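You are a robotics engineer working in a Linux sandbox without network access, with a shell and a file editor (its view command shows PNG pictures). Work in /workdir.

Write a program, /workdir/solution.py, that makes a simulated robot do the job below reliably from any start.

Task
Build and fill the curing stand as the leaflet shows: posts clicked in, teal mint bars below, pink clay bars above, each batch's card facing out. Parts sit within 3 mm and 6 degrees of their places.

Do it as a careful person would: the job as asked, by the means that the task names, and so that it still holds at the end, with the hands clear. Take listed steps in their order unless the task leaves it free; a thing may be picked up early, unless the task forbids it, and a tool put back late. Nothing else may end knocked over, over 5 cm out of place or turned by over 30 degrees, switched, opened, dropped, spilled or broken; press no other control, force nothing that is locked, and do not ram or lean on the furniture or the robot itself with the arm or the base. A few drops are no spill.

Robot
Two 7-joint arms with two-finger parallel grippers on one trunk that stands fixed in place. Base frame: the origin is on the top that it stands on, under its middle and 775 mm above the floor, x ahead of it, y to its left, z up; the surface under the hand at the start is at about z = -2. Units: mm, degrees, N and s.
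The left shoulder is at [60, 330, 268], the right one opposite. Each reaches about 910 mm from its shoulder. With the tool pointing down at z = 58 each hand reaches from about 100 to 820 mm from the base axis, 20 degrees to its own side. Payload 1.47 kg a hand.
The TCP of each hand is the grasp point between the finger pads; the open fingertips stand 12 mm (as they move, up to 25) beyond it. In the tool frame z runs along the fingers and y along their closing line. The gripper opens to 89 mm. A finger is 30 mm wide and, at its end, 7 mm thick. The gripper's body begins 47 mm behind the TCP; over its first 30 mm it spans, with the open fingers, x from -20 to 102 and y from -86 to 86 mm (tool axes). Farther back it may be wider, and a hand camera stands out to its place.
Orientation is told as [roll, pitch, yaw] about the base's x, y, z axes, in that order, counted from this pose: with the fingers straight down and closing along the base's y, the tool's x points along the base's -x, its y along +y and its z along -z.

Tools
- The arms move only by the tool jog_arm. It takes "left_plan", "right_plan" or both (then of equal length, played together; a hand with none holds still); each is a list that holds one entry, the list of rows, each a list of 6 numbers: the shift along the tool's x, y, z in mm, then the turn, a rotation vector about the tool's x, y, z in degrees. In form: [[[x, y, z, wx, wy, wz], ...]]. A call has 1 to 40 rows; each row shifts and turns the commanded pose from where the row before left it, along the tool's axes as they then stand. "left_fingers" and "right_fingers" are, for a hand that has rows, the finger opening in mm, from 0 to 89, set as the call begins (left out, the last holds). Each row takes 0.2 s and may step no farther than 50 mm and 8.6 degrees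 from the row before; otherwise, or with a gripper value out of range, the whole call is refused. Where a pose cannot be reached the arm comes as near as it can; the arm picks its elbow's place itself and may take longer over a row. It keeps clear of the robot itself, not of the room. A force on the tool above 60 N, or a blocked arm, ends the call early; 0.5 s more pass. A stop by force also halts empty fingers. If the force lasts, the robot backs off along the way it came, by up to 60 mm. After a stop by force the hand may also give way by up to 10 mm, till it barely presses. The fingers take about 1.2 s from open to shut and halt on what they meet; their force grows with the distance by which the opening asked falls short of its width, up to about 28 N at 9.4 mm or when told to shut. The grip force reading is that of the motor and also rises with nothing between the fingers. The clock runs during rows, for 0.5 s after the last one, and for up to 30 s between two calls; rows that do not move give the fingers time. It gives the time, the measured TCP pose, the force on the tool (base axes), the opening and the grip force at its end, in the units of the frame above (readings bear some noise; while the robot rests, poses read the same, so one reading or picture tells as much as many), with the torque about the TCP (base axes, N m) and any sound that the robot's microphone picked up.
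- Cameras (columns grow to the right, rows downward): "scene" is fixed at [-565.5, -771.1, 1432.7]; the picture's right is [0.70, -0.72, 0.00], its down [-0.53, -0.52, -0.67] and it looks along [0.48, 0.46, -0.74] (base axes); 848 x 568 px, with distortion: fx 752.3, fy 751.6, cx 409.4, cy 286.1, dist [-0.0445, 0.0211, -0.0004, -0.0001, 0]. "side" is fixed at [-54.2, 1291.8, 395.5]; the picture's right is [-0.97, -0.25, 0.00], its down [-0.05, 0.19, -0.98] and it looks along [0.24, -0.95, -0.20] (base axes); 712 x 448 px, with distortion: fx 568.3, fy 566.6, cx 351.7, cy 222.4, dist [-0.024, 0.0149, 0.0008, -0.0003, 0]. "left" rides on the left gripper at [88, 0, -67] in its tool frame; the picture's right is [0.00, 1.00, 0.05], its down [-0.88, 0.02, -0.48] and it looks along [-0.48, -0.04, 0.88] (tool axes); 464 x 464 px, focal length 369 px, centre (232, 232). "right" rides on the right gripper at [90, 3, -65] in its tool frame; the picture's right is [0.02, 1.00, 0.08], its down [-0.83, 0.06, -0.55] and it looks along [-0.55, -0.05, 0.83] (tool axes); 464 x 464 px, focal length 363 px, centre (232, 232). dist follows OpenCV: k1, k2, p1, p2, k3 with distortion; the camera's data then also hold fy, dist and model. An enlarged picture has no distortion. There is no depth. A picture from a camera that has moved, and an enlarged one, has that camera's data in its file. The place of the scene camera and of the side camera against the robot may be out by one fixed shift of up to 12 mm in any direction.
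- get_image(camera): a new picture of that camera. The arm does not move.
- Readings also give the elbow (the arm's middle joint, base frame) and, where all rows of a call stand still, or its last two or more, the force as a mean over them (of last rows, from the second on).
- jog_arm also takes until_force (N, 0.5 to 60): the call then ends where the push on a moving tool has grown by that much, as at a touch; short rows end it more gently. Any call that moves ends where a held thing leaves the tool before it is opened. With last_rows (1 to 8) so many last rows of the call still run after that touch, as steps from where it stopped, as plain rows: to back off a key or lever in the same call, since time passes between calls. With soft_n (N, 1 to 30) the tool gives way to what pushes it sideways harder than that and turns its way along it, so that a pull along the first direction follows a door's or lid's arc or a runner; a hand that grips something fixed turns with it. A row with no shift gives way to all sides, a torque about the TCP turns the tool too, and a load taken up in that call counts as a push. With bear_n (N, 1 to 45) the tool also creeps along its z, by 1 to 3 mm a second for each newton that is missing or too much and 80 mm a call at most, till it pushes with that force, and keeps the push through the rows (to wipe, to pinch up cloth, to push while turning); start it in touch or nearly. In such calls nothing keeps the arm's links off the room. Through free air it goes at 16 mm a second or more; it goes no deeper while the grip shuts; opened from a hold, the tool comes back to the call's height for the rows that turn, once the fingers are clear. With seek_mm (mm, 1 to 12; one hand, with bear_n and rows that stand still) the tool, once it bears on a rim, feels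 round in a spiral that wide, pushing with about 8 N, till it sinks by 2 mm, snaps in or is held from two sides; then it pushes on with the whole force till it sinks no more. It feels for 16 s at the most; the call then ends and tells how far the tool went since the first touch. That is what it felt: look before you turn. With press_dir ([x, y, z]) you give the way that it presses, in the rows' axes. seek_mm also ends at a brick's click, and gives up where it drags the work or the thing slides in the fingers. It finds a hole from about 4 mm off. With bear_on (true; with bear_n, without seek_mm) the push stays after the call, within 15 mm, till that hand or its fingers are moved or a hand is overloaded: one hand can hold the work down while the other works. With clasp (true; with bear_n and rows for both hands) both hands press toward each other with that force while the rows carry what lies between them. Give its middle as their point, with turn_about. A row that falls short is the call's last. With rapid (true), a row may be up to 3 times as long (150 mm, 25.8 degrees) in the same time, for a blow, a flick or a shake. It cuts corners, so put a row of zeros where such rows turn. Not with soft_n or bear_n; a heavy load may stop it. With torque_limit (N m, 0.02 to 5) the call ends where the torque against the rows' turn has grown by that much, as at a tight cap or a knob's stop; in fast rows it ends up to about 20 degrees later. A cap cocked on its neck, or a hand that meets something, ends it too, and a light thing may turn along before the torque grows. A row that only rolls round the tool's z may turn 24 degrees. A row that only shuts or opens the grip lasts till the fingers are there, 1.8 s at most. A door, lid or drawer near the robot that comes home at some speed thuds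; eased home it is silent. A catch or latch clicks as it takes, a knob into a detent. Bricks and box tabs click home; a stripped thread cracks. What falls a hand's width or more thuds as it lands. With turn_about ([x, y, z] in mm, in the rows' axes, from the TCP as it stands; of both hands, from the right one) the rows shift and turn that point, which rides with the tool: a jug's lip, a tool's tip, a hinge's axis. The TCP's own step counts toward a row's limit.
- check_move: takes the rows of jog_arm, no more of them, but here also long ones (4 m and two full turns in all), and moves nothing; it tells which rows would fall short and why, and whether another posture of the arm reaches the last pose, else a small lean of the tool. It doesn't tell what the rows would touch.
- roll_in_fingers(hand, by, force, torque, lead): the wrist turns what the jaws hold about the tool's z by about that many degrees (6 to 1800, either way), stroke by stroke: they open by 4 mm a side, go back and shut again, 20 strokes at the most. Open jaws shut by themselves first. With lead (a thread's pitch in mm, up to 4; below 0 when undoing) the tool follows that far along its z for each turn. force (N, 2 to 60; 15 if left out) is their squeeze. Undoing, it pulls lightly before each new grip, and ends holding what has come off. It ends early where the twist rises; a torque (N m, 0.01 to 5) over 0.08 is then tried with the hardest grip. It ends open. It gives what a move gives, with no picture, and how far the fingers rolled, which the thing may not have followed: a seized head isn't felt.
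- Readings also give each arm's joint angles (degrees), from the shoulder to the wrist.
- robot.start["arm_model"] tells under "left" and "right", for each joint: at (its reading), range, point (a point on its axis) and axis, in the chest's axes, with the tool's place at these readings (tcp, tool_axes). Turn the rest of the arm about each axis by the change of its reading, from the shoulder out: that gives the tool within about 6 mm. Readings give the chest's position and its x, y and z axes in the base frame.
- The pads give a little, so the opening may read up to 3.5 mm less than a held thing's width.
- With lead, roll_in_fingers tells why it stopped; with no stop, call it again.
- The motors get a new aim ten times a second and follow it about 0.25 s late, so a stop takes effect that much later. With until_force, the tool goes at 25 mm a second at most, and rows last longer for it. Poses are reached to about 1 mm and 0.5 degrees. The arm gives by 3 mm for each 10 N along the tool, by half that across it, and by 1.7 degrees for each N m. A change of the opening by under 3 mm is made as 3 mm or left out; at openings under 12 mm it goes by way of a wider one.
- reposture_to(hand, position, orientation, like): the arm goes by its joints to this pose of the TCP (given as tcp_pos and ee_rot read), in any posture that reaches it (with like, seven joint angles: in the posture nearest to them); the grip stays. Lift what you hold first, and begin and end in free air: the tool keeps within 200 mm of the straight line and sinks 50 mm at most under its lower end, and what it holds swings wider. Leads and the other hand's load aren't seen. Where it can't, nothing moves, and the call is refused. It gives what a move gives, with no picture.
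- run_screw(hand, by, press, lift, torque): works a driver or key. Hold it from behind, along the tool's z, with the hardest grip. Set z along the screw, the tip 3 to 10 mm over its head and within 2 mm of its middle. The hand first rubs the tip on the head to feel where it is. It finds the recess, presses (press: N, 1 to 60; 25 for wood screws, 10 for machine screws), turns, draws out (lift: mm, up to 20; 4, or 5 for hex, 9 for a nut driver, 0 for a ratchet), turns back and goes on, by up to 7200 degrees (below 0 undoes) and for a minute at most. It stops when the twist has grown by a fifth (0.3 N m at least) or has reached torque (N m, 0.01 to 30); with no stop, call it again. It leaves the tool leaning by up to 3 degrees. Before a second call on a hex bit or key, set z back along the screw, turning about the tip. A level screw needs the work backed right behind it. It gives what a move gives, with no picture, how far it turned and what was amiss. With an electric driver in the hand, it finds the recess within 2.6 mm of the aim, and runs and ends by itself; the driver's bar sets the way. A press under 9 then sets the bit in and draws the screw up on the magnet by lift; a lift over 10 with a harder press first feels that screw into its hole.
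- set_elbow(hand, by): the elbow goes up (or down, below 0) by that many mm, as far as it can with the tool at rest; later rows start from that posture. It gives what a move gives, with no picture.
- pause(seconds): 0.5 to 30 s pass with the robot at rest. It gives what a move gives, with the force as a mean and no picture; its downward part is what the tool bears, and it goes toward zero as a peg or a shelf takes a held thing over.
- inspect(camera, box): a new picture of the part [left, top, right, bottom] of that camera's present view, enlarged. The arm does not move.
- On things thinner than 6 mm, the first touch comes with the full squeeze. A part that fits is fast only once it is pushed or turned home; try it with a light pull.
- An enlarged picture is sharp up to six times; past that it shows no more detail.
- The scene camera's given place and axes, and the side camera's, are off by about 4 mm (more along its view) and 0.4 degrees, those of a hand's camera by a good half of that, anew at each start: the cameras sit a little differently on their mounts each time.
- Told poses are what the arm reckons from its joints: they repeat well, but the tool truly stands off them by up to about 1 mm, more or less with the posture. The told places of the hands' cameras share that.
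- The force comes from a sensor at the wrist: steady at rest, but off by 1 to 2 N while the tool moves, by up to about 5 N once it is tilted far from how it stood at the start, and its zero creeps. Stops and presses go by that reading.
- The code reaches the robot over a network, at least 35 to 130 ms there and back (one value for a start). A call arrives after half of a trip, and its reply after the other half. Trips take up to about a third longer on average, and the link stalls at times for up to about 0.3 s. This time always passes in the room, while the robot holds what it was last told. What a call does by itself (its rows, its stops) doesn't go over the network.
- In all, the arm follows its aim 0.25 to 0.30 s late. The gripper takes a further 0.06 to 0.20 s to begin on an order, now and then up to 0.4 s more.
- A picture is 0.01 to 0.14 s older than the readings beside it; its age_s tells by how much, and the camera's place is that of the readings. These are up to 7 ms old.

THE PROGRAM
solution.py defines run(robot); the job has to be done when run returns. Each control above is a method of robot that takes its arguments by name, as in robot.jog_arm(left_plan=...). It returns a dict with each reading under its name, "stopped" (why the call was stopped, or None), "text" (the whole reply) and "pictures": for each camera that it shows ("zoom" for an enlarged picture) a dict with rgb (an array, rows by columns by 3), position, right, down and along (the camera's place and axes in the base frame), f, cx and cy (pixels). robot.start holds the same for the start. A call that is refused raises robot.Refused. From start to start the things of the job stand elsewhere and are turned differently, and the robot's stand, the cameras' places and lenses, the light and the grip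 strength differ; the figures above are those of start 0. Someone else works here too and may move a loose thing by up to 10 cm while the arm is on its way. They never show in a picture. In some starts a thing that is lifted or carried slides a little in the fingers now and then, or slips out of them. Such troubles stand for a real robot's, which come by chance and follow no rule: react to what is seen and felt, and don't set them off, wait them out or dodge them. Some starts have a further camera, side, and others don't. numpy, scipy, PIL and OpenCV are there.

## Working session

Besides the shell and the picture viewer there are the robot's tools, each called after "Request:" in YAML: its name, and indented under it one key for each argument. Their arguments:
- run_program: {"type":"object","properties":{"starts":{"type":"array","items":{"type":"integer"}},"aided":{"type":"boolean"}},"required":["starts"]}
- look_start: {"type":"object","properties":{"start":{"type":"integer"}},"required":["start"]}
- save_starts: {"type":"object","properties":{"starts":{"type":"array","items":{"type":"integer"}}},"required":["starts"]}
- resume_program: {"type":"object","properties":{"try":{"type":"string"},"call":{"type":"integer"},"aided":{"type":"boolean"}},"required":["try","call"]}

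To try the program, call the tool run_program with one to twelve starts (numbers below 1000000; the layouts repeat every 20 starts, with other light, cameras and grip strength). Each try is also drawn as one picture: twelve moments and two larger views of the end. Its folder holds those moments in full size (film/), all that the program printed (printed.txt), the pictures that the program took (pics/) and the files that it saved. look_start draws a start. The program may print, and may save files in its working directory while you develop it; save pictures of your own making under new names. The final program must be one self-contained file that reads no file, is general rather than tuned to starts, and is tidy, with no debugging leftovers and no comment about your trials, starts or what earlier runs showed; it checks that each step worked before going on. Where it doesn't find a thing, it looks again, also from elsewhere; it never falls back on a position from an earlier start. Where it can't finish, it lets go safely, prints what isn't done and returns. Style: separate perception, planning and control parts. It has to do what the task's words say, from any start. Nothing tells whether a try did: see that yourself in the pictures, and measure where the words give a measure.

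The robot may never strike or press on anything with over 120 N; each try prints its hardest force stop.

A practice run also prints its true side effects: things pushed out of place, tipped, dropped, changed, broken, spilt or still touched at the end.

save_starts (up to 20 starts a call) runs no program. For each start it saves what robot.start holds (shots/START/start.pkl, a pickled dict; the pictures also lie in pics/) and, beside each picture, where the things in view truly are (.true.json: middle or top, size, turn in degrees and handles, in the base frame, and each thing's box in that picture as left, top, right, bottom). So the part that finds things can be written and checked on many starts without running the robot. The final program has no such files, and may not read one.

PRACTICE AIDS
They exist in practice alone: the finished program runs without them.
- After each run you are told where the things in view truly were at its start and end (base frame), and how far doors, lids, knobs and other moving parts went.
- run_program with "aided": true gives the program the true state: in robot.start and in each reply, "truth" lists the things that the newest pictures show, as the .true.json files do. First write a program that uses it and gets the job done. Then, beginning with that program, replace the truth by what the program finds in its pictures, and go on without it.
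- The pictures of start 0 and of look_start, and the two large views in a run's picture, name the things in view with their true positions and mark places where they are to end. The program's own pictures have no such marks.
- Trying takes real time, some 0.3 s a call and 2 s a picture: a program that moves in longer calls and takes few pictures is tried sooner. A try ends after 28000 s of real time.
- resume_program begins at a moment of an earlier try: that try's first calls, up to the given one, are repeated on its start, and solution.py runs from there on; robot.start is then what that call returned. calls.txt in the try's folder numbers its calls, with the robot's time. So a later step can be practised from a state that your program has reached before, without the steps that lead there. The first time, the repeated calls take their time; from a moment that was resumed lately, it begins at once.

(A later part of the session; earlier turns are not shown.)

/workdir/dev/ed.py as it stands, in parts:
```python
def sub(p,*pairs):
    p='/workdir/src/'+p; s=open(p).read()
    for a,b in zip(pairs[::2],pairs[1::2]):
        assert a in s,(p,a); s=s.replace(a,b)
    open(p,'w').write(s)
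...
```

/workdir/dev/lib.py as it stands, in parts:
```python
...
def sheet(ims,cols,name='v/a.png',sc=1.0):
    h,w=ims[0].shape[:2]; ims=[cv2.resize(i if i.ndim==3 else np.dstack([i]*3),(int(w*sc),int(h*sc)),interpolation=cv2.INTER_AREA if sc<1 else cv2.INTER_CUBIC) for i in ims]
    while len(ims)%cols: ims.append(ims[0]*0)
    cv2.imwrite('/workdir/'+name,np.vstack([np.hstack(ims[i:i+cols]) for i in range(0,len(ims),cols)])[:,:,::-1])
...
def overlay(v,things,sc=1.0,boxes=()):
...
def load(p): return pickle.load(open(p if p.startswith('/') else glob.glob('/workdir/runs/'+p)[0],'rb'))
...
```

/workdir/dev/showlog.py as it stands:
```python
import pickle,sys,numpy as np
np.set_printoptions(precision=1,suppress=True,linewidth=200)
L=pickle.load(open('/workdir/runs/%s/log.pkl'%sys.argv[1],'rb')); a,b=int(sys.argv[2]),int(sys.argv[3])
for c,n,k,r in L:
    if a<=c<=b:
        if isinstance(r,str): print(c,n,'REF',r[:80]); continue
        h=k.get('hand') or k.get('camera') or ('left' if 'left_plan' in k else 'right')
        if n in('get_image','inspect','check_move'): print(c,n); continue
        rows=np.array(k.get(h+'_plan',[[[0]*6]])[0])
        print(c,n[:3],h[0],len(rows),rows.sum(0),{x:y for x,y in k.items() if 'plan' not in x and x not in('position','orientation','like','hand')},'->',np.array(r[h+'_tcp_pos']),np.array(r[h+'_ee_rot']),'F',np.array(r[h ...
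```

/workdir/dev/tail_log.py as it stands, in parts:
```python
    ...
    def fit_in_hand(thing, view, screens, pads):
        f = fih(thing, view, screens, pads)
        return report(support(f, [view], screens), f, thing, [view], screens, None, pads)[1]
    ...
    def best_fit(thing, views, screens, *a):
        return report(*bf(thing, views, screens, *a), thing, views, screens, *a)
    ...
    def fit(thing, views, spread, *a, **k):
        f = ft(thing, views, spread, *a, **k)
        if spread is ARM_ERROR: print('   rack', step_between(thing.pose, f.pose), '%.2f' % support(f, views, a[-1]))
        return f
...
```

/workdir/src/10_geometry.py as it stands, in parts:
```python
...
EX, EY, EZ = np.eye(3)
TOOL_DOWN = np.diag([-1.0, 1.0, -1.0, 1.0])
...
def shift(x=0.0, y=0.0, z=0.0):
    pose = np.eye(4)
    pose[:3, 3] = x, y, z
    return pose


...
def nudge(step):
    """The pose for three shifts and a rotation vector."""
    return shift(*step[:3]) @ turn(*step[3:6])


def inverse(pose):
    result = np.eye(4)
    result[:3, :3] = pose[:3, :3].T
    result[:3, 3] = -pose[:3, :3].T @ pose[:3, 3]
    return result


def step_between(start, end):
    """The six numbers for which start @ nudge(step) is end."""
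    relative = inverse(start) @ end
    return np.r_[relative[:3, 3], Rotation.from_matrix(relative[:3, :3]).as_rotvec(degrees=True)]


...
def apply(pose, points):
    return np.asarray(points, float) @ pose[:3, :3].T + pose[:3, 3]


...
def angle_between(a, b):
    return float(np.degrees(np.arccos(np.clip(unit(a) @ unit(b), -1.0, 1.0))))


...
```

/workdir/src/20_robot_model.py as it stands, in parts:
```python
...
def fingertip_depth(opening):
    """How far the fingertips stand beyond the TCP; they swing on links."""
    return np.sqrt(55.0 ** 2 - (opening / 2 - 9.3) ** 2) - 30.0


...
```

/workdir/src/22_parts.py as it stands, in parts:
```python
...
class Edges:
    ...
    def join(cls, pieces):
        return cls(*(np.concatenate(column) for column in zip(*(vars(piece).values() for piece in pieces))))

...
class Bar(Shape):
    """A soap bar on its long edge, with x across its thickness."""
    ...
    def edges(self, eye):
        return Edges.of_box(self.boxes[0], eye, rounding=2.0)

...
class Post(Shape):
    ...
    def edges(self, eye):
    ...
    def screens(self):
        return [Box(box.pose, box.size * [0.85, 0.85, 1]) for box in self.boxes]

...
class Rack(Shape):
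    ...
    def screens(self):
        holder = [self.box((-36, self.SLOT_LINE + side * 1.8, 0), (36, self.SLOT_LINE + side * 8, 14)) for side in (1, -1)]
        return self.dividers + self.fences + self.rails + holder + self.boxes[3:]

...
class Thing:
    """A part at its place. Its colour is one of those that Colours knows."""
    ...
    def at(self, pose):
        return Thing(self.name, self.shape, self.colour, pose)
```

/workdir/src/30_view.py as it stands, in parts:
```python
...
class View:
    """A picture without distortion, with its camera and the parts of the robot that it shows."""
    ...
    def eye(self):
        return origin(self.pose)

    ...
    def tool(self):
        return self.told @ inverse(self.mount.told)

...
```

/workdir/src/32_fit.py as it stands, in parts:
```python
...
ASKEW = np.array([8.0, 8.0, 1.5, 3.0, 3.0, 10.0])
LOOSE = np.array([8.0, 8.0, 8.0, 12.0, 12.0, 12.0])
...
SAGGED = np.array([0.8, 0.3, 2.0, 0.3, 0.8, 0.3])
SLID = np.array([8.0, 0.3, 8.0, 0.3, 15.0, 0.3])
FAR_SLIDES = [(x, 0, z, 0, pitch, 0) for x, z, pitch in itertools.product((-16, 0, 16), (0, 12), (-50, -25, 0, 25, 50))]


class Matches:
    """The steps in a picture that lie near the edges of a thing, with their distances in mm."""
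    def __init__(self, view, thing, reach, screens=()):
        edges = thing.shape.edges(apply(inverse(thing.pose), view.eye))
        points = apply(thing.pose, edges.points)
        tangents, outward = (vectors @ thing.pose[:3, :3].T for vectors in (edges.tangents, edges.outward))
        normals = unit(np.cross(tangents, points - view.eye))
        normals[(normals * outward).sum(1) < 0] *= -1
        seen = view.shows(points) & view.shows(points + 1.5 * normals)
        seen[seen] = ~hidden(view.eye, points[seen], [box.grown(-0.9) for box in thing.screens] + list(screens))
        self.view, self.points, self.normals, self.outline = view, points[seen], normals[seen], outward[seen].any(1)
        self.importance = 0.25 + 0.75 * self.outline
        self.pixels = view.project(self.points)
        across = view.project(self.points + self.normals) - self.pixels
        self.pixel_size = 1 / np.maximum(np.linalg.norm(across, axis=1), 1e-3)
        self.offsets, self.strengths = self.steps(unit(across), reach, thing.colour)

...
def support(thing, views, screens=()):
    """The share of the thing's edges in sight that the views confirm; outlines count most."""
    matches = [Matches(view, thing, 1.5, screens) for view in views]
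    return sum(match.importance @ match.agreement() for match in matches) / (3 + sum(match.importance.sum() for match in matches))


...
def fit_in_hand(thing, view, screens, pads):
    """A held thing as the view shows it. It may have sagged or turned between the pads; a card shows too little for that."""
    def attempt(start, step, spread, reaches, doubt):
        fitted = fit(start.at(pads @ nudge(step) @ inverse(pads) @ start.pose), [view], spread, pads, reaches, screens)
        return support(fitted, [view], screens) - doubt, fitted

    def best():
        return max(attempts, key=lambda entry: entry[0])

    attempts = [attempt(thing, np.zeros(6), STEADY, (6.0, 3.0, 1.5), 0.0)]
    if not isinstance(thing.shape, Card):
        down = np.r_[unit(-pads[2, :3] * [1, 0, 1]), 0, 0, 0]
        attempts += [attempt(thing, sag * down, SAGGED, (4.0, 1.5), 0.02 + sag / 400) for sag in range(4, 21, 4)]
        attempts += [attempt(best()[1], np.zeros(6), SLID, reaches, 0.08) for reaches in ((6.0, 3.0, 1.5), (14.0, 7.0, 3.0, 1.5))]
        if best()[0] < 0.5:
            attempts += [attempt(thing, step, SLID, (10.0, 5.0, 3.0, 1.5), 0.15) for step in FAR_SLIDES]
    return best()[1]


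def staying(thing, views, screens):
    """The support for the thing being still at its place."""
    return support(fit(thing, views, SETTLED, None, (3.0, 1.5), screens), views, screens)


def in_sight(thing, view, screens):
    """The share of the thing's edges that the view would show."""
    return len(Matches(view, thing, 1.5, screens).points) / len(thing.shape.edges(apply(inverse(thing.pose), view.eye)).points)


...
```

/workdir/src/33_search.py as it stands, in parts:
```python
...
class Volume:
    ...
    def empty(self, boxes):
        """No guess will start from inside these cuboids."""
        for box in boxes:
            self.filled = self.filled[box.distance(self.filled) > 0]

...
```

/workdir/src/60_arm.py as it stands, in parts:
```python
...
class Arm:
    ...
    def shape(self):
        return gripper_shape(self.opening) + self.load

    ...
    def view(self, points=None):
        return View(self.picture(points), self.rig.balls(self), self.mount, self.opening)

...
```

```bash
cd /workdir && cp -r src src_bak5 && python3 - <<'E'
exec(open('/workdir/dev/ed.py').read())
sub('22_parts.py', '''        return cls(*(np.concatenate(column) for column in zip(*(vars(piece).values() for piece in pieces))))''',
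'''        columns = zip(np.empty((3, 0, 3)), *(vars(piece).values() for piece in pieces))
        return cls(*map(np.concatenate, columns))''')
sub('32_fit.py', '''    return len(Matches(view, thing, 1.5, screens).points) / len(thing.shape.edges(apply(inverse(thing.pose), view.eye)).points)''',
'''    edges = thing.shape.edges(apply(inverse(thing.pose), view.eye))
    return len(Matches(view, thing, 1.5, screens).points) / max(len(edges.points), 1)''')
E
cat dev/ed.py; grep -n "" runs/038_start49/printed.txt | tail -60 | cut -c1-220; ls runs/038_start49 | head -100 | tr '\n' ' '
```

```text
def sub(p,*pairs):
    p='/workdir/src/'+p; s=open(p).read()
    for a,b in zip(pairs[::2],pairs[1::2]):
        assert a in s,(p,a); s=s.replace(a,b)
    open(p,'w').write(s)
def between(p,a,b,new):
    p='/workdir/src/'+p; s=open(p).read(); i=s.index(a); j=s.index(b,i) if b else len(s); open(p,'w').write(s[:i]+new+s[j:])
157:TAKE upper shelf left [199. -52.  -7.] w25 slant 0 cost 2.1 call 448 t 765.5 real 804
158:   fit63 approach upper shelf 1 0.89 [-0.3  0.1 -0.4  0.  -0.  -0.1] err [-0.3  0.7 -0.3] tilt 0
159:   close upper shelf 0.80 needed 0.77 
160:Traceback (most recent call last):
161:  File "solution.py", line 2874, in run
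162:    try: g.get('experiment', _run)(robot)
163:         ~~~~~~~~~~~~~~~~~~~~~~~~~^^^^^^^
164:  File "solution.py", line 2900, in experiment
165:    _run(robot)
166:    ~~~~^^^^^^^
167:  File "solution.py", line 2730, in run
168:    job.work()
169:    ~~~~~~~~^^
170:  File "solution.py", line 2642, in work
171:    self.step(troubles)
172:    ~~~~~~~~~^^^^^^^^^^
173:  File "solution.py", line 2836, in h
174:    r = f(self, *a, **k)
175:  File "solution.py", line 2667, in step
176:    Transfer(self.pilot, move).carry_out(needed)
177:    ~~~~~~~~~~~~~~~~~~~~~~~~~~~~~~~~~~~~^^^^^^^^
178:  File "solution.py", line 2489, in carry_out
179:    placing = first(map(self.put, itertools.chain([self.picking.seats], self.planner.free_seats(thing), [[former]])))
180:  File "solution.py", line 1664, in first
181:    return next(filter(None, results), None)
182:  File "solution.py", line 2569, in put
183:    if self.check_hold(view):
184:       ~~~~~~~~~~~~~~~^^^^^^
185:  File "solution.py", line 2551, in check_hold
186:    held = inverse(view.tool) @ fit_in_hand(self.thing.at(view.tool @ self.held), view, self.scene.screens(), pads).pose
187:                                ~~~~~~~~~~~^^^^^^^^^^^^^^^^^^^^^^^^^^^^^^^^^^^^^^^^^^^^^^^^^^^^^^^^^^^^^^^^^^^^^^^^
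188:  File "solution.py", line 2794, in fit_in_hand
189:    f = fih(thing, view, screens, pads)
190:  File "solution.py", line 986, in fit_in_hand
191:    attempts += [attempt(thing, step, SLID, (10.0, 5.0, 3.0, 1.5), 0.15) for step in FAR_SLIDES]
192:                 ~~~~~~~^^^^^^^^^^^^^^^^^^^^^^^^^^^^^^^^^^^^^^^^^^^^^^^^
193:  File "solution.py", line 974, in attempt
194:    fitted = fit(start.at(pads @ nudge(step) @ inverse(pads) @ start.pose), [view], spread, pads, reaches, screens)
195:  File "solution.py", line 2828, in fit
196:    f = ft(thing, views, spread, *a, **k)
197:  File "solution.py", line 939, in fit
198:    matches = [match for match in (Matches(view, thing, reach, screens) for view in views) if len(match.points)]
199:                                  ^^^^^^^^^^^^^^^^^^^^^^^^^^^^^^^^^^^^^^^^^^^^^^^^^^^^^^^^
200:  File "solution.py", line 939, in <genexpr>
201:    matches = [match for match in (Matches(view, thing, reach, screens) for view in views) if len(match.points)]
202:                                   ~~~~~~~^^^^^^^^^^^^^^^^^^^^^^^^^^^^^
203:  File "solution.py", line 856, in __init__
204:    edges = thing.shape.edges(apply(inverse(thing.pose), view.eye))
205:  File "solution.py", line 551, in edges
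206:    frame = [Edges.of_box(box, eye, spacing=9.0) for box in self.rails + self.boxes[3:]]
207:             ~~~~~~~~~~~~^^^^^^^^^^^^^^^^^^^^^^^
208:  File "solution.py", line 324, in of_box
209:    return cls.join(pieces)
210:           ~~~~~~~~^^^^^^^^
211:  File "solution.py", line 291, in join
212:    return cls(*(np.concatenate(column) for column in zip(*(vars(piece).values() for piece in pieces))))
213:TypeError: Edges.__init__() missing 3 required positional arguments: 'points', 'tangents', and 'outward'
214:TILTS [('upper shelf', 13), ('mint soap bar', 0), ('mint card', 0), ('clay soap bar', 0), ('clay card', 0), ('shelf post', 0)]
215:END t 792.5 real 826 cpu 70
216:                                                                                                                                                                                                                        
calls.txt f001.jpg f001.pkl f002.jpg f002.pkl f003.jpg f003.pkl f004.jpg f004.pkl f005.jpg f005.pkl f006.jpg f006.pkl f007.jpg f007.pkl f008.jpg f008.pkl f009.jpg f009.pkl f010.jpg f010.pkl f011.jpg f011.pkl f012.jpg f012.pkl f013.jpg f013.pkl f014.jpg f014.pkl f015.jpg f015.pkl f016.jpg f016.pkl f017.jpg f017.pkl f018.jpg f018.pkl f019.jpg f019.pkl f020.jpg f020.pkl f021.jpg f021.pkl f022.jpg f022.pkl f024.jpg f024.pkl f025.jpg f025.pkl f026.jpg f026.pkl f027.jpg f027.pkl f028.jpg f028.pkl f029.jpg f029.pkl f032.jpg f032.pkl f033.jpg f033.pkl f034.jpg f034.pkl f035.jpg f035.pkl f036.jpg f036.pkl f037.jpg f037.pkl f038.jpg f038.pkl f039.jpg f039.pkl f040.jpg f040.pkl f041.jpg f041.pkl f055.jpg f055.pkl f056.jpg f056.pkl f057.jpg f057.pkl f058.jpg f058.pkl f059.jpg f059.pkl f060.jpg f060.pkl f063.jpg f063.pkl film film.png log.pkl pics printed.txt s031.pkl s054.pkl s062.pkl solution.py 
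```

```bash
cd /workdir && cat src/33_search.py src/34_scene.py src/40_seats.py; sed -n 128,152p src/62_pilot.py
```

```text
# ======================================================================================
# Perception: searching for things
# ======================================================================================

class Volume:
    """A grid of points in a cuboid, each with the mean of what the views say about it."""
    SPACING = np.array([3.0, 3.0, 4.0])

    def __init__(self, views, opinion, area):
        self.frame = area.pose @ shift(*-area.size / 2) @ np.diag([*self.SPACING, 1])
        self.to_cells = np.linalg.inv(self.frame)
        counts = (area.size / self.SPACING).astype(int) + 1
        sums = np.zeros((*counts[::-1], 2), np.float32)
        for view in views:
            weight = view.clear * view.cover([area.grown(8)])
            picture = np.dstack([cv2.GaussianBlur(opinion(view.colours), (0, 0), 1.0) * weight, weight])
            matrix = view.matrix @ self.frame
            for level, layer in enumerate(sums if weight.any() else []):
                plane = np.c_[matrix[:, :2], matrix[:, 2] * level + matrix[:, 3]]
                layer += cv2.warpPerspective(picture, plane, counts[:2], flags=cv2.INTER_LINEAR | cv2.WARP_INVERSE_MAP)
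        self.seen = sums[..., 1].T
        self.values = sums[..., 0].T / np.maximum(self.seen, 1)

    def at(self, points):
        cells = np.rint(apply(self.to_cells, points)).astype(int)
        inside = ((cells >= 0) & (cells < self.values.shape)).all(-1)
        return inside * self.values[tuple(np.moveaxis(cells * inside[..., None], -1, 0))]

    @cached_property
    def filled(self):
        return apply(self.frame, np.argwhere(self.values > 0.3))

    def empty(self, boxes):
        """No guess will start from inside these cuboids."""
        for box in boxes:
            self.filled = self.filled[box.distance(self.filled) > 0]

    def guesses(self, shape, turns, floor=None):
        """Poses at which the shape fills the volume and stands out, best first. With a floor, it rests on that."""
        inside, outside = shape.probes
        found = []
        for turned in turns:
            within, around = apply(turned, inside), apply(turned, outside)
            spots = np.concatenate([self.filled - probe for probe in within[[0, -1]]])
            if floor is None:
                spots = spots[::1 + len(spots) // 800]
            else:
                height = floor - shape.underside(turned)
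                spots = spots[abs(spots[:, 2] - height) <= self.SPACING[2] / 2] * [1, 1, 0] + height * EZ
            for every in (len(within) // 4, 1):
                fill = self.at(spots[:, None] + within[every // 2::every]).mean(1)
                spots, fill = spots[fill > 0.35], fill[fill > 0.35]
            scores = fill - 0.6 * self.at(spots[:, None] + around).mean(1)
            while len(scores) and scores.max() > 0.55:
                best = spots[scores.argmax()]
                found.append((scores.max(), shift(*best) @ turned))
                apart = np.linalg.norm(spots - best, axis=1) > 18
                spots, scores = spots[apart], scores[apart]
        poses = []
        for _, pose in sorted(found, key=lambda entry: -entry[0]):
            if all(np.linalg.norm(origin(pose) - origin(other)) > 16 for other in poses):
                poses.append(pose)
        return poses

    def score(self, thing):
        within, around = (self.at(apply(thing.pose, probes)).mean() for probes in thing.shape.probes)
        return within - 0.6 * around


def overlap(boxes, others):
    """How deep two sets of cuboids reach into each other; below zero they are apart."""
    return -Obstacles(others).gaps(np.eye(4), boxes)[0]


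LIKELY, SURE = 0.8, 1.0
ANY_TURNS = np.array([turn(*vector) for vector in Rotation.random(1600, random_state=0).as_rotvec(degrees=True)])


def search(kind, views, area, floor, scene, most):
    """Up to so many things of a kind in the area, standing on the floor or, with no floor, lying anyhow."""
    solids = scene.screens()
    volume = Volume(views, lambda colours: colours.evidence(kind.colour), area)
    volume.empty(solids)
    if floor is None:
        spreads, groups = (LOOSE,), np.array_split(ANY_TURNS, 8)
    else:
        spreads = kind.shape.RESTING, LOOSE
        groups = [[turn(z=yaw) @ stance for yaw in yaws] for stance, yaws in kind.shape.STANCES]
    rated = []
    for turns in groups:
        poses = [pose for pose in volume.guesses(kind.shape, turns, floor) if overlap(kind.at(pose).boxes, solids) < 9]
        sighted = [(pose, [view for view in views if in_sight(kind.at(pose), view, solids) > 0.2]) for pose in poses[:20]]
        sighted.sort(key=lambda entry: len(entry[1]) < 2)
        for (pose, near), turned in itertools.product(sighted[:2 * most + 1], kind.shape.LOOKALIKES):
            rating, thing = best_fit(kind.at(pose @ turned), near, solids, spreads)
            if 0.4 < rating < 0.65 and len(near) > 1:
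                rating, thing = best_fit(thing, near, solids, spreads)
            if scene.bears(thing):
                rated.append((rating + 0.4 * volume.score(thing) - 0.3 / max(len(near), 1) ** 2, thing))
        if len(best_apart(rated, solids, SURE)) >= most:
            break
    return best_apart(rated, solids, LIKELY)[:most]


def best_apart(rated, solids, least):
    """The things that are rated well enough, best first, without those that reach into a better one."""
    found = []
    for rating, thing in sorted(rated, key=lambda entry: -entry[0]):
        if rating > least and overlap(thing.boxes, solids + [box for other in found for box in other.boxes]) < 4:
            found.append(thing)
    return found


def read_card(card, views, screens, former=None):
    """The batch that a card is seen to be printed for, and its pose. Where the print is hidden, a former pose decides."""
    faces = []
    for flip in card.shape.FLIPS:
        pose = card.pose @ turn_about(origin(card.shape.boxes[0].pose), *flip)
        points, total, redness = apply(pose, card.shape.COLOURED * card.shape.scale), 0.0, 0.0
        for view in views:
            facing = max(unit(origin(pose) - view.eye) @ pose[:3, 1] - 0.15, 0)
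            weights = facing * view.shows(points) * ~hidden(view.eye, points, screens)
            redness += weights @ view.sample(view.colours.red, view.project(points))
            total += weights.sum()
        likeness = 0.0 if former is None else 0.005 * pose[:3, 0] @ former[:3, 0]
        faces.append(((abs(redness) - 0.1 * total) / (total + 1) + likeness, redness, pose))
    coloured, redness, pose = max(faces, key=lambda face: face[0])
    return ("clay" if redness > 0 else "mint") if coloured > 0.006 else None, pose


def find_base(views):
    """The rough place and scale of the base on the top that the robot stands on, or None."""
    volume = Volume(views, lambda colours: colours.evidence("wood"), Box.spanning(np.eye(4), (50, -750, 0), (900, 750, 9)))
    solid = ndimage.uniform_filter(volume.values[:, :, 1], 35)
    cells = np.argwhere(solid > max(solid.max() - 0.25, 0.3))[::2]
    spots = apply(volume.frame, np.c_[cells, np.full(len(cells), 2.2)])
    best, base = 0.8, None
    for size in np.arange(0.78, 1.2, 0.04) if len(spots) else []:
        shape = Base(np.array([size, size, 1]))
        for yaw in range(-180, 0, 3):
            within, around = (volume.at(spots[:, None] + apply(turn(z=yaw), probes)).mean(1) for probes in shape.probes)
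            scores = within - 0.6 * around
            if scores.max() > best:
                best, base = scores.max(), Thing("base", shape, "wood", level_pose(spots[scores.argmax()], yaw))
    return base


def measure_brink(views, frame, roughly):
    """How far the table top reaches along the x of a frame on it."""
    brink = Thing("brink", Brink(), "table", frame @ shift(x=roughly))
    return step_between(frame, fit(brink, views, np.array([10, 0.01, 0.01, 0.01, 0.01, 0.01]), None, (16, 8, 4, 2)).pose)[0]


def find_table(views, ground):
    """The table top as a slab, square to the frame on it under the base."""
    half = np.array([900.0, 750.0, 0.0])
    bare = Volume(views, lambda colours: colours.table, Box(ground, 2 * half))
    light = Volume(views, lambda colours: colours.light, Box(ground, 2 * half))
    unseen = bare.seen[:, :, 0] < 0.9
    xs, ys = (np.arange(count) * 3.0 - start for count, start in zip(unseen.shape, half))

    def edge(places, share, least):
        beyond = places[(places > least) & (share.filled(0) < 0.4)]
        return beyond.min(initial=places.max())

    shares = np.ma.array(bare.values[:, :, 0], mask=unseen)
    across = shares[:, abs(ys + 50) < 280].mean(1)
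    left, right = (side * measure_brink(views, ground @ turn(z=90 - 90 * side), edge(side * xs, across, 450)) for side in (-1, 1))
    inner = (xs > left) & (xs < right)
    profile = np.ma.median(np.ma.array(light.values[:, :, 0], mask=unseen)[inner & (abs(xs) > 330)], axis=0).filled(9)
    rise = ndimage.gaussian_filter1d(np.minimum(profile, 0.6), 1.5, order=1)
    rise = rise * (ys > 250)
    back = ys[np.argmax(rise > 0.4 * rise.max())]
    return Box.spanning(ground, (left, -edge(-ys, shares[inner].mean(0), 350), -40), (right, back, 0))


def find_leaflet(views, ground):
    """Cuboids around the leaflet, which leans back behind the base."""
    paper = Volume(views, lambda colours: colours.white, Box.spanning(ground, (-450, 20, 0), (450, 330, 240)))
    xs, lines = np.arange(-420.0, 421.0, 3.0), []
    for yaw, back in itertools.product(range(-12, 13), range(70, 260, 3)):
        frame = ground @ shift(y=back) @ turn(z=yaw)
        behind, before = (paper.at(apply(frame, lattice(xs, [y], [0]))) for y in (4, -4))
        lines.append(((behind - before).sum(), frame))
    foot = max(lines, key=lambda line: line[0])[1]
    sheets = []
    for lean in range(8, 39):
        white = paper.at(apply(foot @ turn(x=-lean), lattice(xs, [0], range(20, 220, 8)))).reshape(len(xs), -1).mean(1)
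        sheets.append(((np.diff(white) ** 2).sum(), lean, white))
    _, lean, white = max(sheets, key=lambda sheet: sheet[0])
    labels, _ = ndimage.label(ndimage.binary_closing(white > 0.55, np.ones(31)))
    if not labels.any():
        return []
    left, right = xs[labels == np.bincount(labels[labels > 0]).argmax()][[0, -1]]
    return [Box.spanning(foot @ turn(x=-lean), (left - 5, -2, 0), (right + 5, 110, 0.78 * (right - left)))]


def find_clutter(views, area, known):
    """Cuboids around whatever stands in the area besides the known things."""
    volume = Volume(views, lambda colours: cv2.morphologyEx(colours.table, cv2.MORPH_OPEN, np.ones((7, 7))), area)
    solid = (volume.seen > 1.9) & (volume.values * volume.seen < 0.6)
    columns = solid[:, :, 8:14].all(2)
    cells = np.argwhere(columns)
    for level in (5, 40):
        points = apply(volume.frame, np.c_[cells, np.full(len(cells), level)])
        columns[tuple(cells.T)] &= Obstacles(known).distances(points).min(1) > 14
    labels, count = ndimage.label(ndimage.binary_opening(columns, np.ones((6, 6))))
    boxes = []
    for label in range(1, count + 1):
        cells = np.argwhere(labels == label)
        levels = 8 + np.cumprod(solid[labels == label][:, 8:].mean(0) > 0.15).sum()
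        low, high = np.r_[cells.min(0) - 3, 0] * volume.SPACING, np.r_[cells.max(0) + 3, levels + 2] * volume.SPACING
        boxes.append(Box.spanning(area.pose @ shift(*-area.size / 2), low, high))
    return boxes


# ======================================================================================
# Perception: the scene
# ======================================================================================

PARTS = {"upper shelf": (Shelf, "wood", 1), "mint bar": (Bar, "mint", 6), "clay bar": (Bar, "clay", 6),
         "post": (Post, "brown", 4), "mint card": (Card, "streak", 1), "clay card": (Card, "streak", 1)}


class Scene:
    """What is known about the table and the things on it."""

    def __init__(self, base):
        self.base, self.scale = base, base.shape.scale
        self.ground = base.pose @ shift(z=-Base.THICKNESS * self.scale[2])
        self.floor = origin(self.ground)[2]
        self.things, self.seated, self.cups, self.clutter = [], [], [], []
        self.last_seen, self.last_held = {}, {}
        # Until the table has been surveyed, the arms keep out of all space in which something may stand.
        self.table = Box.spanning(self.ground, (-900, -700, -40), (900, 400, 135))
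        self.fixtures = [Box.spanning(self.ground, (-270, front, 0), (270, 400, top)) for front, top in ((130, 230), (190, 320))]
        self.surroundings = [Box.spanning(self.ground, (-1500, 330, 0), (1500, 600, 1500))]

    def survey(self, views):
        self.table = find_table(views, self.ground)
        (left, _), (right, back) = self.extent
        self.surroundings = [Box.spanning(self.ground, (-1500, back, 0), (1500, back + 200, 1500))]
        self.surroundings += [Box.spanning(self.ground, (edge + np.sign(edge) * gap, -900, -100), (3 * edge, back, top))
                              for edge in (left, right) for gap, top in ((42, -22), (270, 160))]
        self.fixtures = find_leaflet(views, self.ground)
        self.find_missing(views)
        self.find_missing(views, tumbled=True)
        feet = [apply(inverse(self.ground) @ post.pose, -Post.LENGTH * self.scale * EZ) for post in self.named("post")
                if post.pose[2, 2] > 0.7]
        self.cups = [Box.spanning(self.ground @ shift(*foot[:2]), *Post.CUP * self.scale) for foot in feet]
        self.clutter = find_clutter(views, self.area(170), self.screens() + [cup.grown(10) for cup in self.cups])

    @property
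    def extent(self):
        """The table's near left and far right corners in the ground frame."""
        return apply(inverse(self.ground), self.table.corners())[[0, -1], :2]

    def named(self, name):
        return [thing for thing in self.things if thing.name == name]

    def missing(self):
        """How many things of each name have no known place."""
        counts = {name: count - len(self.named(name)) for name, (_, _, count) in PARTS.items()}
        return {name: count for name, count in counts.items() if count > 0}

    def obstacles(self, without=None):
        things = [self.base] + [thing for thing in self.things if thing is not without]
        return Obstacles([self.table] + self.surroundings + self.fixtures + self.cups + self.clutter
                         + [box for thing in things for box in thing.boxes])

    @contextmanager
    def without(self, thing):
        """The scene as it would be if the thing were gone."""
        self.things.remove(thing)
        yield
        self.things.append(thing)

    def screens(self, without=None):
        things = [thing for thing in [self.base] + self.things if thing is not without]
        return self.fixtures + [box for thing in things for box in thing.screens]

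    def area(self, height, around=None, rim=-12):
        """The space over the table, or over its part around a point."""
        low, high = self.extent + [[-rim], [rim]]
        if around is not None:
            middle = np.clip(apply(inverse(self.ground), around)[:2], low, high)
            low, high = np.maximum(low, middle - 230), np.minimum(high, middle + 230)
        return Box.spanning(self.ground, (*low, -4), (*high, height))

    def bears(self, thing):
        """Whether a thing rests on the table or on another thing, rather than in it or in the air."""
        height = thing.shape.underside(thing.pose) - self.floor
        through_cup = thing.pose[2, 2] < 0.7 and overlap(thing.boxes, [Box(cup.pose, 0.4 * cup.size) for cup in self.cups]) > 0
        return height > -5 and not through_cup and (height < 20 or overlap(thing.boxes, self.screens(thing)) > -4)

    def find_missing(self, views, around=None, tumbled=False):
        for name, count in self.missing().items():
            shape, colour, _ = PARTS[name]
            kind = Thing(name, shape(self.scale), colour)
            if shape is Card and tumbled:
                self.find_fallen_card(kind, views, around)
            elif shape is Card:
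                self.find_waiting_cards(views, around)
            elif tumbled:
                self.add(search(kind, views, self.area(260, around), None, self, count))
            else:
                floor = self.floor + shape.PERCH * self.scale[2]
                self.add(search(kind, views, self.area(shape.HEADROOM, around), floor, self, count))

    def find_waiting_cards(self, views, around):
        kind = Thing("card", WaitingCard(self.scale), "streak")
        names = [name for name in self.missing() if PARTS[name][0] is Card and name not in self.last_held]
        for found in search(kind, views, self.area(70, around), self.floor, self, len(names)) if names else []:
            batch, pose = read_card(found, views, self.screens())
            if f"{batch} card" in names and not self.named(f"{batch} card"):
                self.add([Thing(f"{batch} card", found.shape, found.colour, pose)])

    def find_fallen_card(self, kind, views, around):
        """Looks for a card that has been in the fingers: upright, lying on the table, or anyhow."""
        lying, screens, rated = Thing(kind.name, LyingCard(self.scale), "card"), self.screens(), []
        floors = self.floor + np.array([0, 5, 11, 18, 28, 118]) * self.scale[2]
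        for sought, floor in [(kind, floor) for floor in floors] + [(lying, self.floor), (lying, None)]:
            if kind.name in self.last_held and (floor is not None or not rated):
                for found in search(sought, views, self.area(260, around, 25), floor, self, 1):
                    batch, pose = read_card(found, views, screens, self.last_held[kind.name])
                    rating = support(found, views, screens)
                    if f"{batch} card" == kind.name or (not batch and pose[2, 1] > 0.7 and rating > 0.8):
                        rated.append((rating, (lying if abs(pose[2, 1]) > 0.7 else kind).at(pose)))
        self.add(best_apart(rated, screens, 0.5)[:1])

    def add(self, things):
        """Notes things that were found, and drops the clutter that they had been taken for."""
        self.things += things
        for thing in things:
            self.clutter = [box for box in self.clutter if np.linalg.norm((origin(box.pose) - thing.middle)[:2]) > 30]

    def is_roofed(self, thing):
        """Whether a thing is part of the stand and has the upper shelf over it."""
        return thing in self.seated and any(shelf in self.seated and thing.position[2] < shelf.position[2] + 2
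                                            for shelf in self.named("upper shelf") if shelf is not thing)

    def confirm(self, thing, views, needed=0.5):
        """Updates the place of a thing that the views should show, or forgets it if it is not there."""
        screens = self.screens(thing)
        views = [view for view in views if in_sight(thing, view, screens) > 0.3]
        if len(views) < 1 + (thing in self.seated) or self.is_roofed(thing):
            return
        rating, fitted = best_fit(thing, views, screens, (thing.shape.RESTING, LOOSE if len(views) > 1 else ASKEW))
        if thing in self.seated:
            in_place = staying(thing, views, screens)
            if in_place > 0.45 or (rating < max(in_place + 0.4, 0.7) and presence(thing, views) > -0.2):
                return
            self.seated.remove(thing)
        if rating < needed:
            self.lose(thing)
        elif rating > 0.45:
            thing.pose = fitted.pose

    def lose(self, thing):
        self.things.remove(thing)
        self.last_seen[thing.name] = thing.position

    def take(self, thing):
        """Notes that a thing has left its place."""
        if isinstance(thing.shape, WaitingCard):
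            self.fixtures += [box.moved(thing.pose) for box in thing.shape.block_walls]
        shape, thing.colour, _ = PARTS[thing.name]
        thing.shape, self.last_held[thing.name] = shape(self.scale), thing.pose
        self.things.remove(thing)


# ======================================================================================
# Planning: where the parts belong
# ======================================================================================

@dataclass(eq=False)
class Seat:
    """A place for a part of that name, on a rack or on the table. The part goes so deep into it."""
    name: str
    pose: np.ndarray
    rack: Thing = None
    depth: float = 0.0

    def misfit(self, thing):
        """How far a thing is from sitting here, as a share of 3 mm or of 6 degrees."""
        tilt = min(np.linalg.norm(step_between(self.pose @ turned, thing.pose)[3:]) for turned in thing.shape.SYMMETRIES)
        if isinstance(thing.shape, Post):
            tilt = angle_between(thing.pose[:3, 2], EZ)
        return max(np.linalg.norm(thing.position - origin(self.pose)) / 3, tilt / 6)


def seats_for(name, scene):
    """The places that the leaflet shows for the parts of that name."""
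    racks = scene.named("upper shelf") if name.startswith("clay") else [scene.base]
    points, depth = {Bar: (lattice(Rack.POCKETS, [0], [Rack.POCKET_FLOOR + Bar.HEIGHT / 2]), Rack.POCKET_DEPTH),
                     Card: (lattice([0], [Rack.SLOT_LINE], [Rack.SLOT_FLOOR]), Rack.SLOT_MOUTH - Rack.SLOT_FLOOR),
                     Post: (Rack.CORNERS + Post.LENGTH * EZ, Base.SOCKET_DEPTH),
                     Shelf: (lattice([0], [0], [Post.LENGTH]), Post.PIN_LENGTH)}[PARTS[name][0]]
    return [Seat(name, rack.pose @ shift(*point * scene.scale), rack, depth * scene.scale[2])
            for rack in racks for point in points]


        views = []
        for arm, side in self.sides.items():
            self.pilot.park(self.rig.other(arm))
            for spot in self.SURVEY_SPOTS * [side, 1, 1]:
                target = apply(self.pilot.scene.ground, spot + CHANCE.uniform(-scatter, scatter, 3) * [1, 1, 0])
                if self.pilot.face(arm, target, 520, FROM_ABOVE):
                    views.append(arm.view())
        return views

    def views_around(self, point):
        """Views of a place from up to four sides."""
        views, first = [], CHANCE.uniform(0, 90)
        for arm in sorted(self.rig.arms, key=lambda arm: abs(np.linalg.norm((point - arm.chain.shoulder)[:2]) - 380)):
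            for yaw in first + np.arange(0, 360, 90) if len(views) < 3 else []:
                with suppress(Trouble):
                    self.pilot.park(self.rig.other(arm))
                if self.pilot.face(arm, point, 430, [(yaw, 20), (yaw + 180, -20), (yaw + 30, 12)]):
                    views.append(arm.view())
        return views

    def look_around(self, point):
        scene = self.pilot.scene
        point = np.r_[point[:2], scene.floor + 40]
        self.update(self.views_around(point), point)
```

```bash
cd /workdir && python3 dev/showlog.py 038_start49 448 462 | cut -c1-260; cat runs/038_start49/pics/509_left.json; cat > dev/t_roll.py <<'E'
exec(open('/workdir/dev/lib.py').read())
import json
from PIL import Image
st=load('038_start49/state0448.pkl'); log=load('038_start49/log.pkl')
S=st['scene']
pic=json.load(open('/workdir/runs/038_start49/pics/509_left.json')); pic['rgb']=np.array(Image.open('/workdir/runs/038_start49/pics/509_left.png').convert('RGB'))
print(pic.keys())
(v0,),thing,screens,a=load('038_start49/f063.pkl')
print(v0.opening, thing.pose)
E
python3 dev/t_roll.py
```

```text
448 get_image
449 rep r 1 [0 0 0 0 0 0] {} -> [ -43.5 -716.   379.8] [ 0.2 -0.1 74.9] F [0.  0.1 0.2] w 88.8 
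450 rep r 1 [0 0 0 0 0 0] {} -> [ -43.5 -716.   379.8] [ 0.2 -0.1 74.9] F [ 0.  -0.3  0. ] w 88.8 
451 rep l 1 [0 0 0 0 0 0] {} -> [215.5 -79.2 116.8] [  -0.2    0.1 -148.1] F [0.  0.  0.2] w 88.8 
452 jog l 2 [0. 0. 0. 0. 0. 0.] {'left_fingers': 37.182504673334435} -> [215.3 -79.4 117. ] [  -0.2    0.1 -147.8] F [ 0.2 -0.1  0.1] w 37.2 
453 get_image
454 jog l 20 [ 0.3  0.  95.4 -0.  -0.   0.1] {'until_force': 6} -> [215.4 -79.5  20.5] [  -0.3    0.1 -147.8] F [ 0.3 -0.2 -0.6] w 37.2 
455 get_image
456 jog l 2 [0. 0. 0. 0. 0. 0.] {'left_fingers': 0.0} -> [215.3 -79.4  20.6] [  -0.2    0.1 -147.8] F [ 0.1  0.2 -0.2] w 25.2 
457 jog l 8 [ -0.1   0.  -95.    0.    0.    0. ] {} -> [216.  -79.5 116.3] [  -0.2    0.1 -147.8] F [ 0.  -0.2 -1.9] w 27.6 
458 rep l 1 [0 0 0 0 0 0] {} -> [ 548.1 -126.3  234.5] [  0.    0.2 -85.2] F [ 0.3 -0.2 -1.5] w 27.6 
459 jog l 4 [-0.1  0.  40.   0.   0.  -0. ] {} -> [ 548.7 -126.2  195.6] [  0.    0.2 -85.3] F [ 0.1 -0.3 -1.7] w 27.6 
460 get_image
461 get_image
{"position": [546.8, -36.3, 263.8], "right": [0.9896, 0.1409, 0.0265], "down": [0.1027, -0.8256, 0.5548], "along": [0.1002, -0.5465, -0.8315], "f": 297.9, "cx": 232.0, "cy": 232.0, "age_s": 0.025}Traceback (most recent call last):
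  File "/workdir/dev/t_roll.py", line 4, in <module>
    st=load('038_start49/state0448.pkl'); log=load('038_start49/log.pkl')
  File "<string>", line 37, in load
IndexError: list index out of range
```

View /workdir/runs/038_start49/pics/509_left.png

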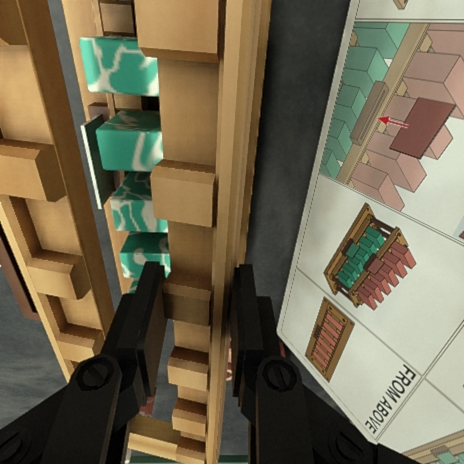

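```bash
cd /workdir && ls runs/038_start49/state* | tail -3; cat > dev/t_roll.py <<'E'
exec(open('/workdir/dev/lib.py').read())
import json
from PIL import Image
st=pickle.load(open(sorted(glob.glob('/workdir/runs/038_start49/state*'))[-1],'rb')); log=load('038_start49/log.pkl')
S=st['scene']
pic=json.load(open('/workdir/runs/038_start49/pics/509_left.json')); pic['rgb']=np.array(Image.open('/workdir/runs/038_start49/pics/509_left.png').convert('RGB'))
(v0,),thing,screens,a=load('038_start49/f063.pkl')
r,thing=best_fit(thing,[v0],screens,(thing.shape.RESTING,ASKEW))
def pose(r,h='left'):
    p=shift(*r[h+'_tcp_pos']); p[:3,:3]=Rotation.from_euler('xyz',r[h+'_ee_rot'],degrees=True).as_matrix(); return p@TOOL_DOWN
L={n:r for n,_,_,r in log}
held=inverse(pose(L[456]))@thing.pose
v=View(pic,[],v0.mount,27.6)
S.things=[t for t in S.things if t.name!='upper shelf']
T=thing.at(v.tool@held); pads=v.tool@shift(z=fingertip_depth(25.2)-10); sc=S.screens()
print('held',step_between(np.eye(4),inverse(pads)@T.pose))
print([x for x in L[460]['truth'] if 'upper' in x['name']])
t=time.time(); f=fit_in_hand(T,v,sc,pads); print(time.time()-t, support(f,[v],sc), step_between(pads, f.pose@inverse(T.pose)@pads), apply(f.pose,np.array([0,-8,10.5])*f.shape.scale), angle_between(f.pose[:3,2],EZ))
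sheet([overlay(v,[T],1.5),overlay(v,[f],1.5)],2)
if len(sys.argv)>1:
  for roll in (-16,-12,-8,8,12,16):
    for sag in (0,5):
        f=fit(T.at(pads@nudge([0,0,sag,roll,0,0])@inverse(pads)@T.pose),[v],np.array([2,2,3,5,3,.5]),pads,(8.,4.,1.5),sc)
        print(roll,sag,'%.2f'%support(f,[v],sc), step_between(pads, f.pose@inverse(T.pose)@pads), apply(f.pose,np.array([0,-8,10.5])*f.shape.scale))
E
python3 dev/t_roll.py 1
```

```text
runs/038_start49/state0389.pkl
runs/038_start49/state0419.pkl
runs/038_start49/state0432.pkl
held [  0.69 -31.36  13.15  -0.24 179.9   -0.23]
[{'name': 'upper shelf', 'centre': [510.0, -129.0, 164.0], 'size': [342.0, 105.0, 22.0], 'yaw': -86.0, 'tilt': 13, 'foot_top_z': [139.0, 189.0]}]
0.8748698234558105 0.4613803287540967 [-0.11  0.11  5.84 -0.62 -0.64 -0.49] [ 508.58 -128.78  171.94] 0.8576027833884294
-16 0 0.73 [ -5.38   1.25   0.23 -14.9    0.14   0.44] [ 511.95 -133.08  167.81]
-16 5 0.83 [ -0.15   0.29   5.84 -12.51  -1.12  -0.14] [ 510.12 -128.51  163.79]
-12 0 0.83 [ -0.16   0.28   5.84 -12.52  -1.12  -0.14] [ 510.11 -128.51  163.78]
-12 5 0.83 [ -0.17   0.28   5.85 -12.52  -1.12  -0.13] [ 510.11 -128.52  163.77]
-8 0 0.83 [ -0.15   0.29   5.83 -12.52  -1.12  -0.14] [ 510.12 -128.5   163.79]
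-8 5 0.83 [ -0.17   0.28   5.86 -12.51  -1.13  -0.14] [ 510.11 -128.52  163.77]
8 0 0.49 [-2.72  1.93 -5.83  6.07  1.35  0.45] [ 510.56 -130.63  188.27]
8 5 0.41 [-0.19 -0.23  5.93 -1.05 -0.47  0.25] [ 508.23 -128.36  171.54]
12 0 0.47 [-1.86  1.82 -9.07  2.45  2.89 -0.03] [ 510.34 -130.06  189.02]
12 5 0.46 [-3.95  2.32 -2.77  4.95  3.46 -0.01] [ 511.03 -132.1   184.44]
16 0 0.41 [-0.83  1.56 -7.97 10.87  3.05  0.31] [ 510.36 -128.96  193.76]
16 5 0.37 [ 0.33 -0.54  6.72  7.89  1.15 -1.25] [ 508.   -128.92  176.97]
```

```bash
cd /workdir && python3 - <<'E'
exec(open('/workdir/dev/ed.py').read())
sub('32_fit.py', '''SLID = np.array([8.0, 0.3, 8.0, 0.3, 15.0, 0.3])
''','''SLID = np.array([8.0, 0.3, 8.0, 0.3, 15.0, 0.3])
ROLLED = np.array([2.0, 2.0, 3.0, 5.0, 3.0, 0.5])
''',
'''        if best()[0] < 0.5:
''','''        if isinstance(thing.shape, Shelf):
            attempts += [attempt(thing, 4 * down + (0, 0, 0, roll, 0, 0), ROLLED, (8.0, 4.0, 1.5), 0.08) for roll in (-18, -7, 7, 18)]
        if best()[0] < 0.5:
''')
E
python3 dev/t_roll.py; cat > dev/t_shelfhold.py <<'E'
exec(open('/workdir/dev/lib.py').read())
import re
for p in sorted(glob.glob('/workdir/runs/03[0-9]*/printed.txt')):
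    for l in open(p):
        m=re.match(r'\s+fit(\d+) put upper shelf 1 (\S+)',l)
        if m:
            q=os.path.dirname(p)+'/f%03d.pkl'%int(m[1])
            if not os.path.exists(q): continue
            (v,),T,sc,a=load(q)
            f=fit_in_hand(T,v,sc,a[-1]); print(q[14:],m[2],'%.2f'%support(f,[v],sc),step_between(T.pose,f.pose))
E
python3 dev/t_shelfhold.py
python3 - <<'E'
exec(open('/workdir/dev/lib.py').read())
(v,),T,sc,a=load('038_start49/f063.pkl')
b=Thing('b',Bar(np.ones(3)),'mint',shift(*v.eye))
print(in_sight(b,v,sc), support(b,[v],sc), best_fit(b,[v],sc,(LOOSE,))[0], staying(b,[v],sc), fit_in_hand(b,v,sc,v.tool).position, best_fit(b,[],sc,(LOOSE,))[0])
E
```

```text
held [  0.69 -31.36  13.15  -0.24 179.9   -0.23]
[{'name': 'upper shelf', 'centre': [510.0, -129.0, 164.0], 'size': [342.0, 105.0, 22.0], 'yaw': -86.0, 'tilt': 13, 'foot_top_z': [139.0, 189.0]}]
0.25872182846069336 0.8300161079054272 [ -0.17   0.28   5.85 -12.52  -1.12  -0.14] [ 510.11 -128.52  163.77] 12.658126161086079
034_start5/f465.pkl 0.70 0.70 [-0.19 -0.15  0.6  -0.05  0.19 -0.01]
036_start5/f091.pkl 0.85 0.85 [ 0.55  0.36  0.44  0.18 -0.01  0.02]
037_start101/f054.pkl 0.71 0.71 [0.02 0.12 0.02 0.15 0.17 0.13]
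037_start102/f052.pkl 0.74 0.74 [-0.67 -0.09  0.02  0.07  0.21 -0.04]
037_start104/f054.pkl 0.79 0.79 [-0.51 -0.13  0.6  -0.15 -0.09 -0.08]
037_start106/f057.pkl 0.87 0.87 [ 0.52  0.2   1.36  0.   -0.33  0.03]
037_start108/f094.pkl 0.79 0.79 [-0.16 -0.01  0.14  0.25  0.06  0.05]
037_start111/f069.pkl 0.79 0.79 [ 1.34  0.01  0.9  -0.51 -0.8   0.27]
037_start115/f049.pkl 0.72 0.72 [-0.35 -0.2  -0.15 -0.21  0.21  0.06]
037_start117/f049.pkl 0.73 0.73 [ 0.43 -0.02 -0.49 -0.07 -0.38  0.03]
038_start43/f081.pkl 0.83 0.83 [ 0.07 -0.06  0.19  0.03 -0.09  0.02]
038_start47/f062.pkl 0.89 0.89 [ 1.11 -0.   -0.54  0.25  0.   -0.07]
038_start49/f057.pkl 0.70 0.70 [  1.68  -0.07  -0.35   0.15 -12.1   -0.16]
038_start49/f058.pkl 0.66 0.66 [-0.04 -0.05 -0.11 -0.07 -0.03  0.21]
038_start50/f109.pkl 0.75 0.75 [-0.01 -0.09  0.39 -0.2   0.1  -0.01]
038_start52/f069.pkl 0.79 0.79 [ 0.21 -0.08  0.23 -0.04  0.3  -0.04]
038_start53/f068.pkl 0.79 0.79 [ 0.4   0.01  0.47  0.05 -0.16  0.  ]
038_start58/f062.pkl 0.80 0.80 [-0.26 -0.07  0.15 -0.28  0.05  0.18]
038_start59/f086.pkl 0.87 0.87 [-0.24  0.17 -5.69  0.41  0.25  0.1 ]
0.0 0.0 0.0 0.0 [294.66 -36.09 183.1 ] 0.0
```

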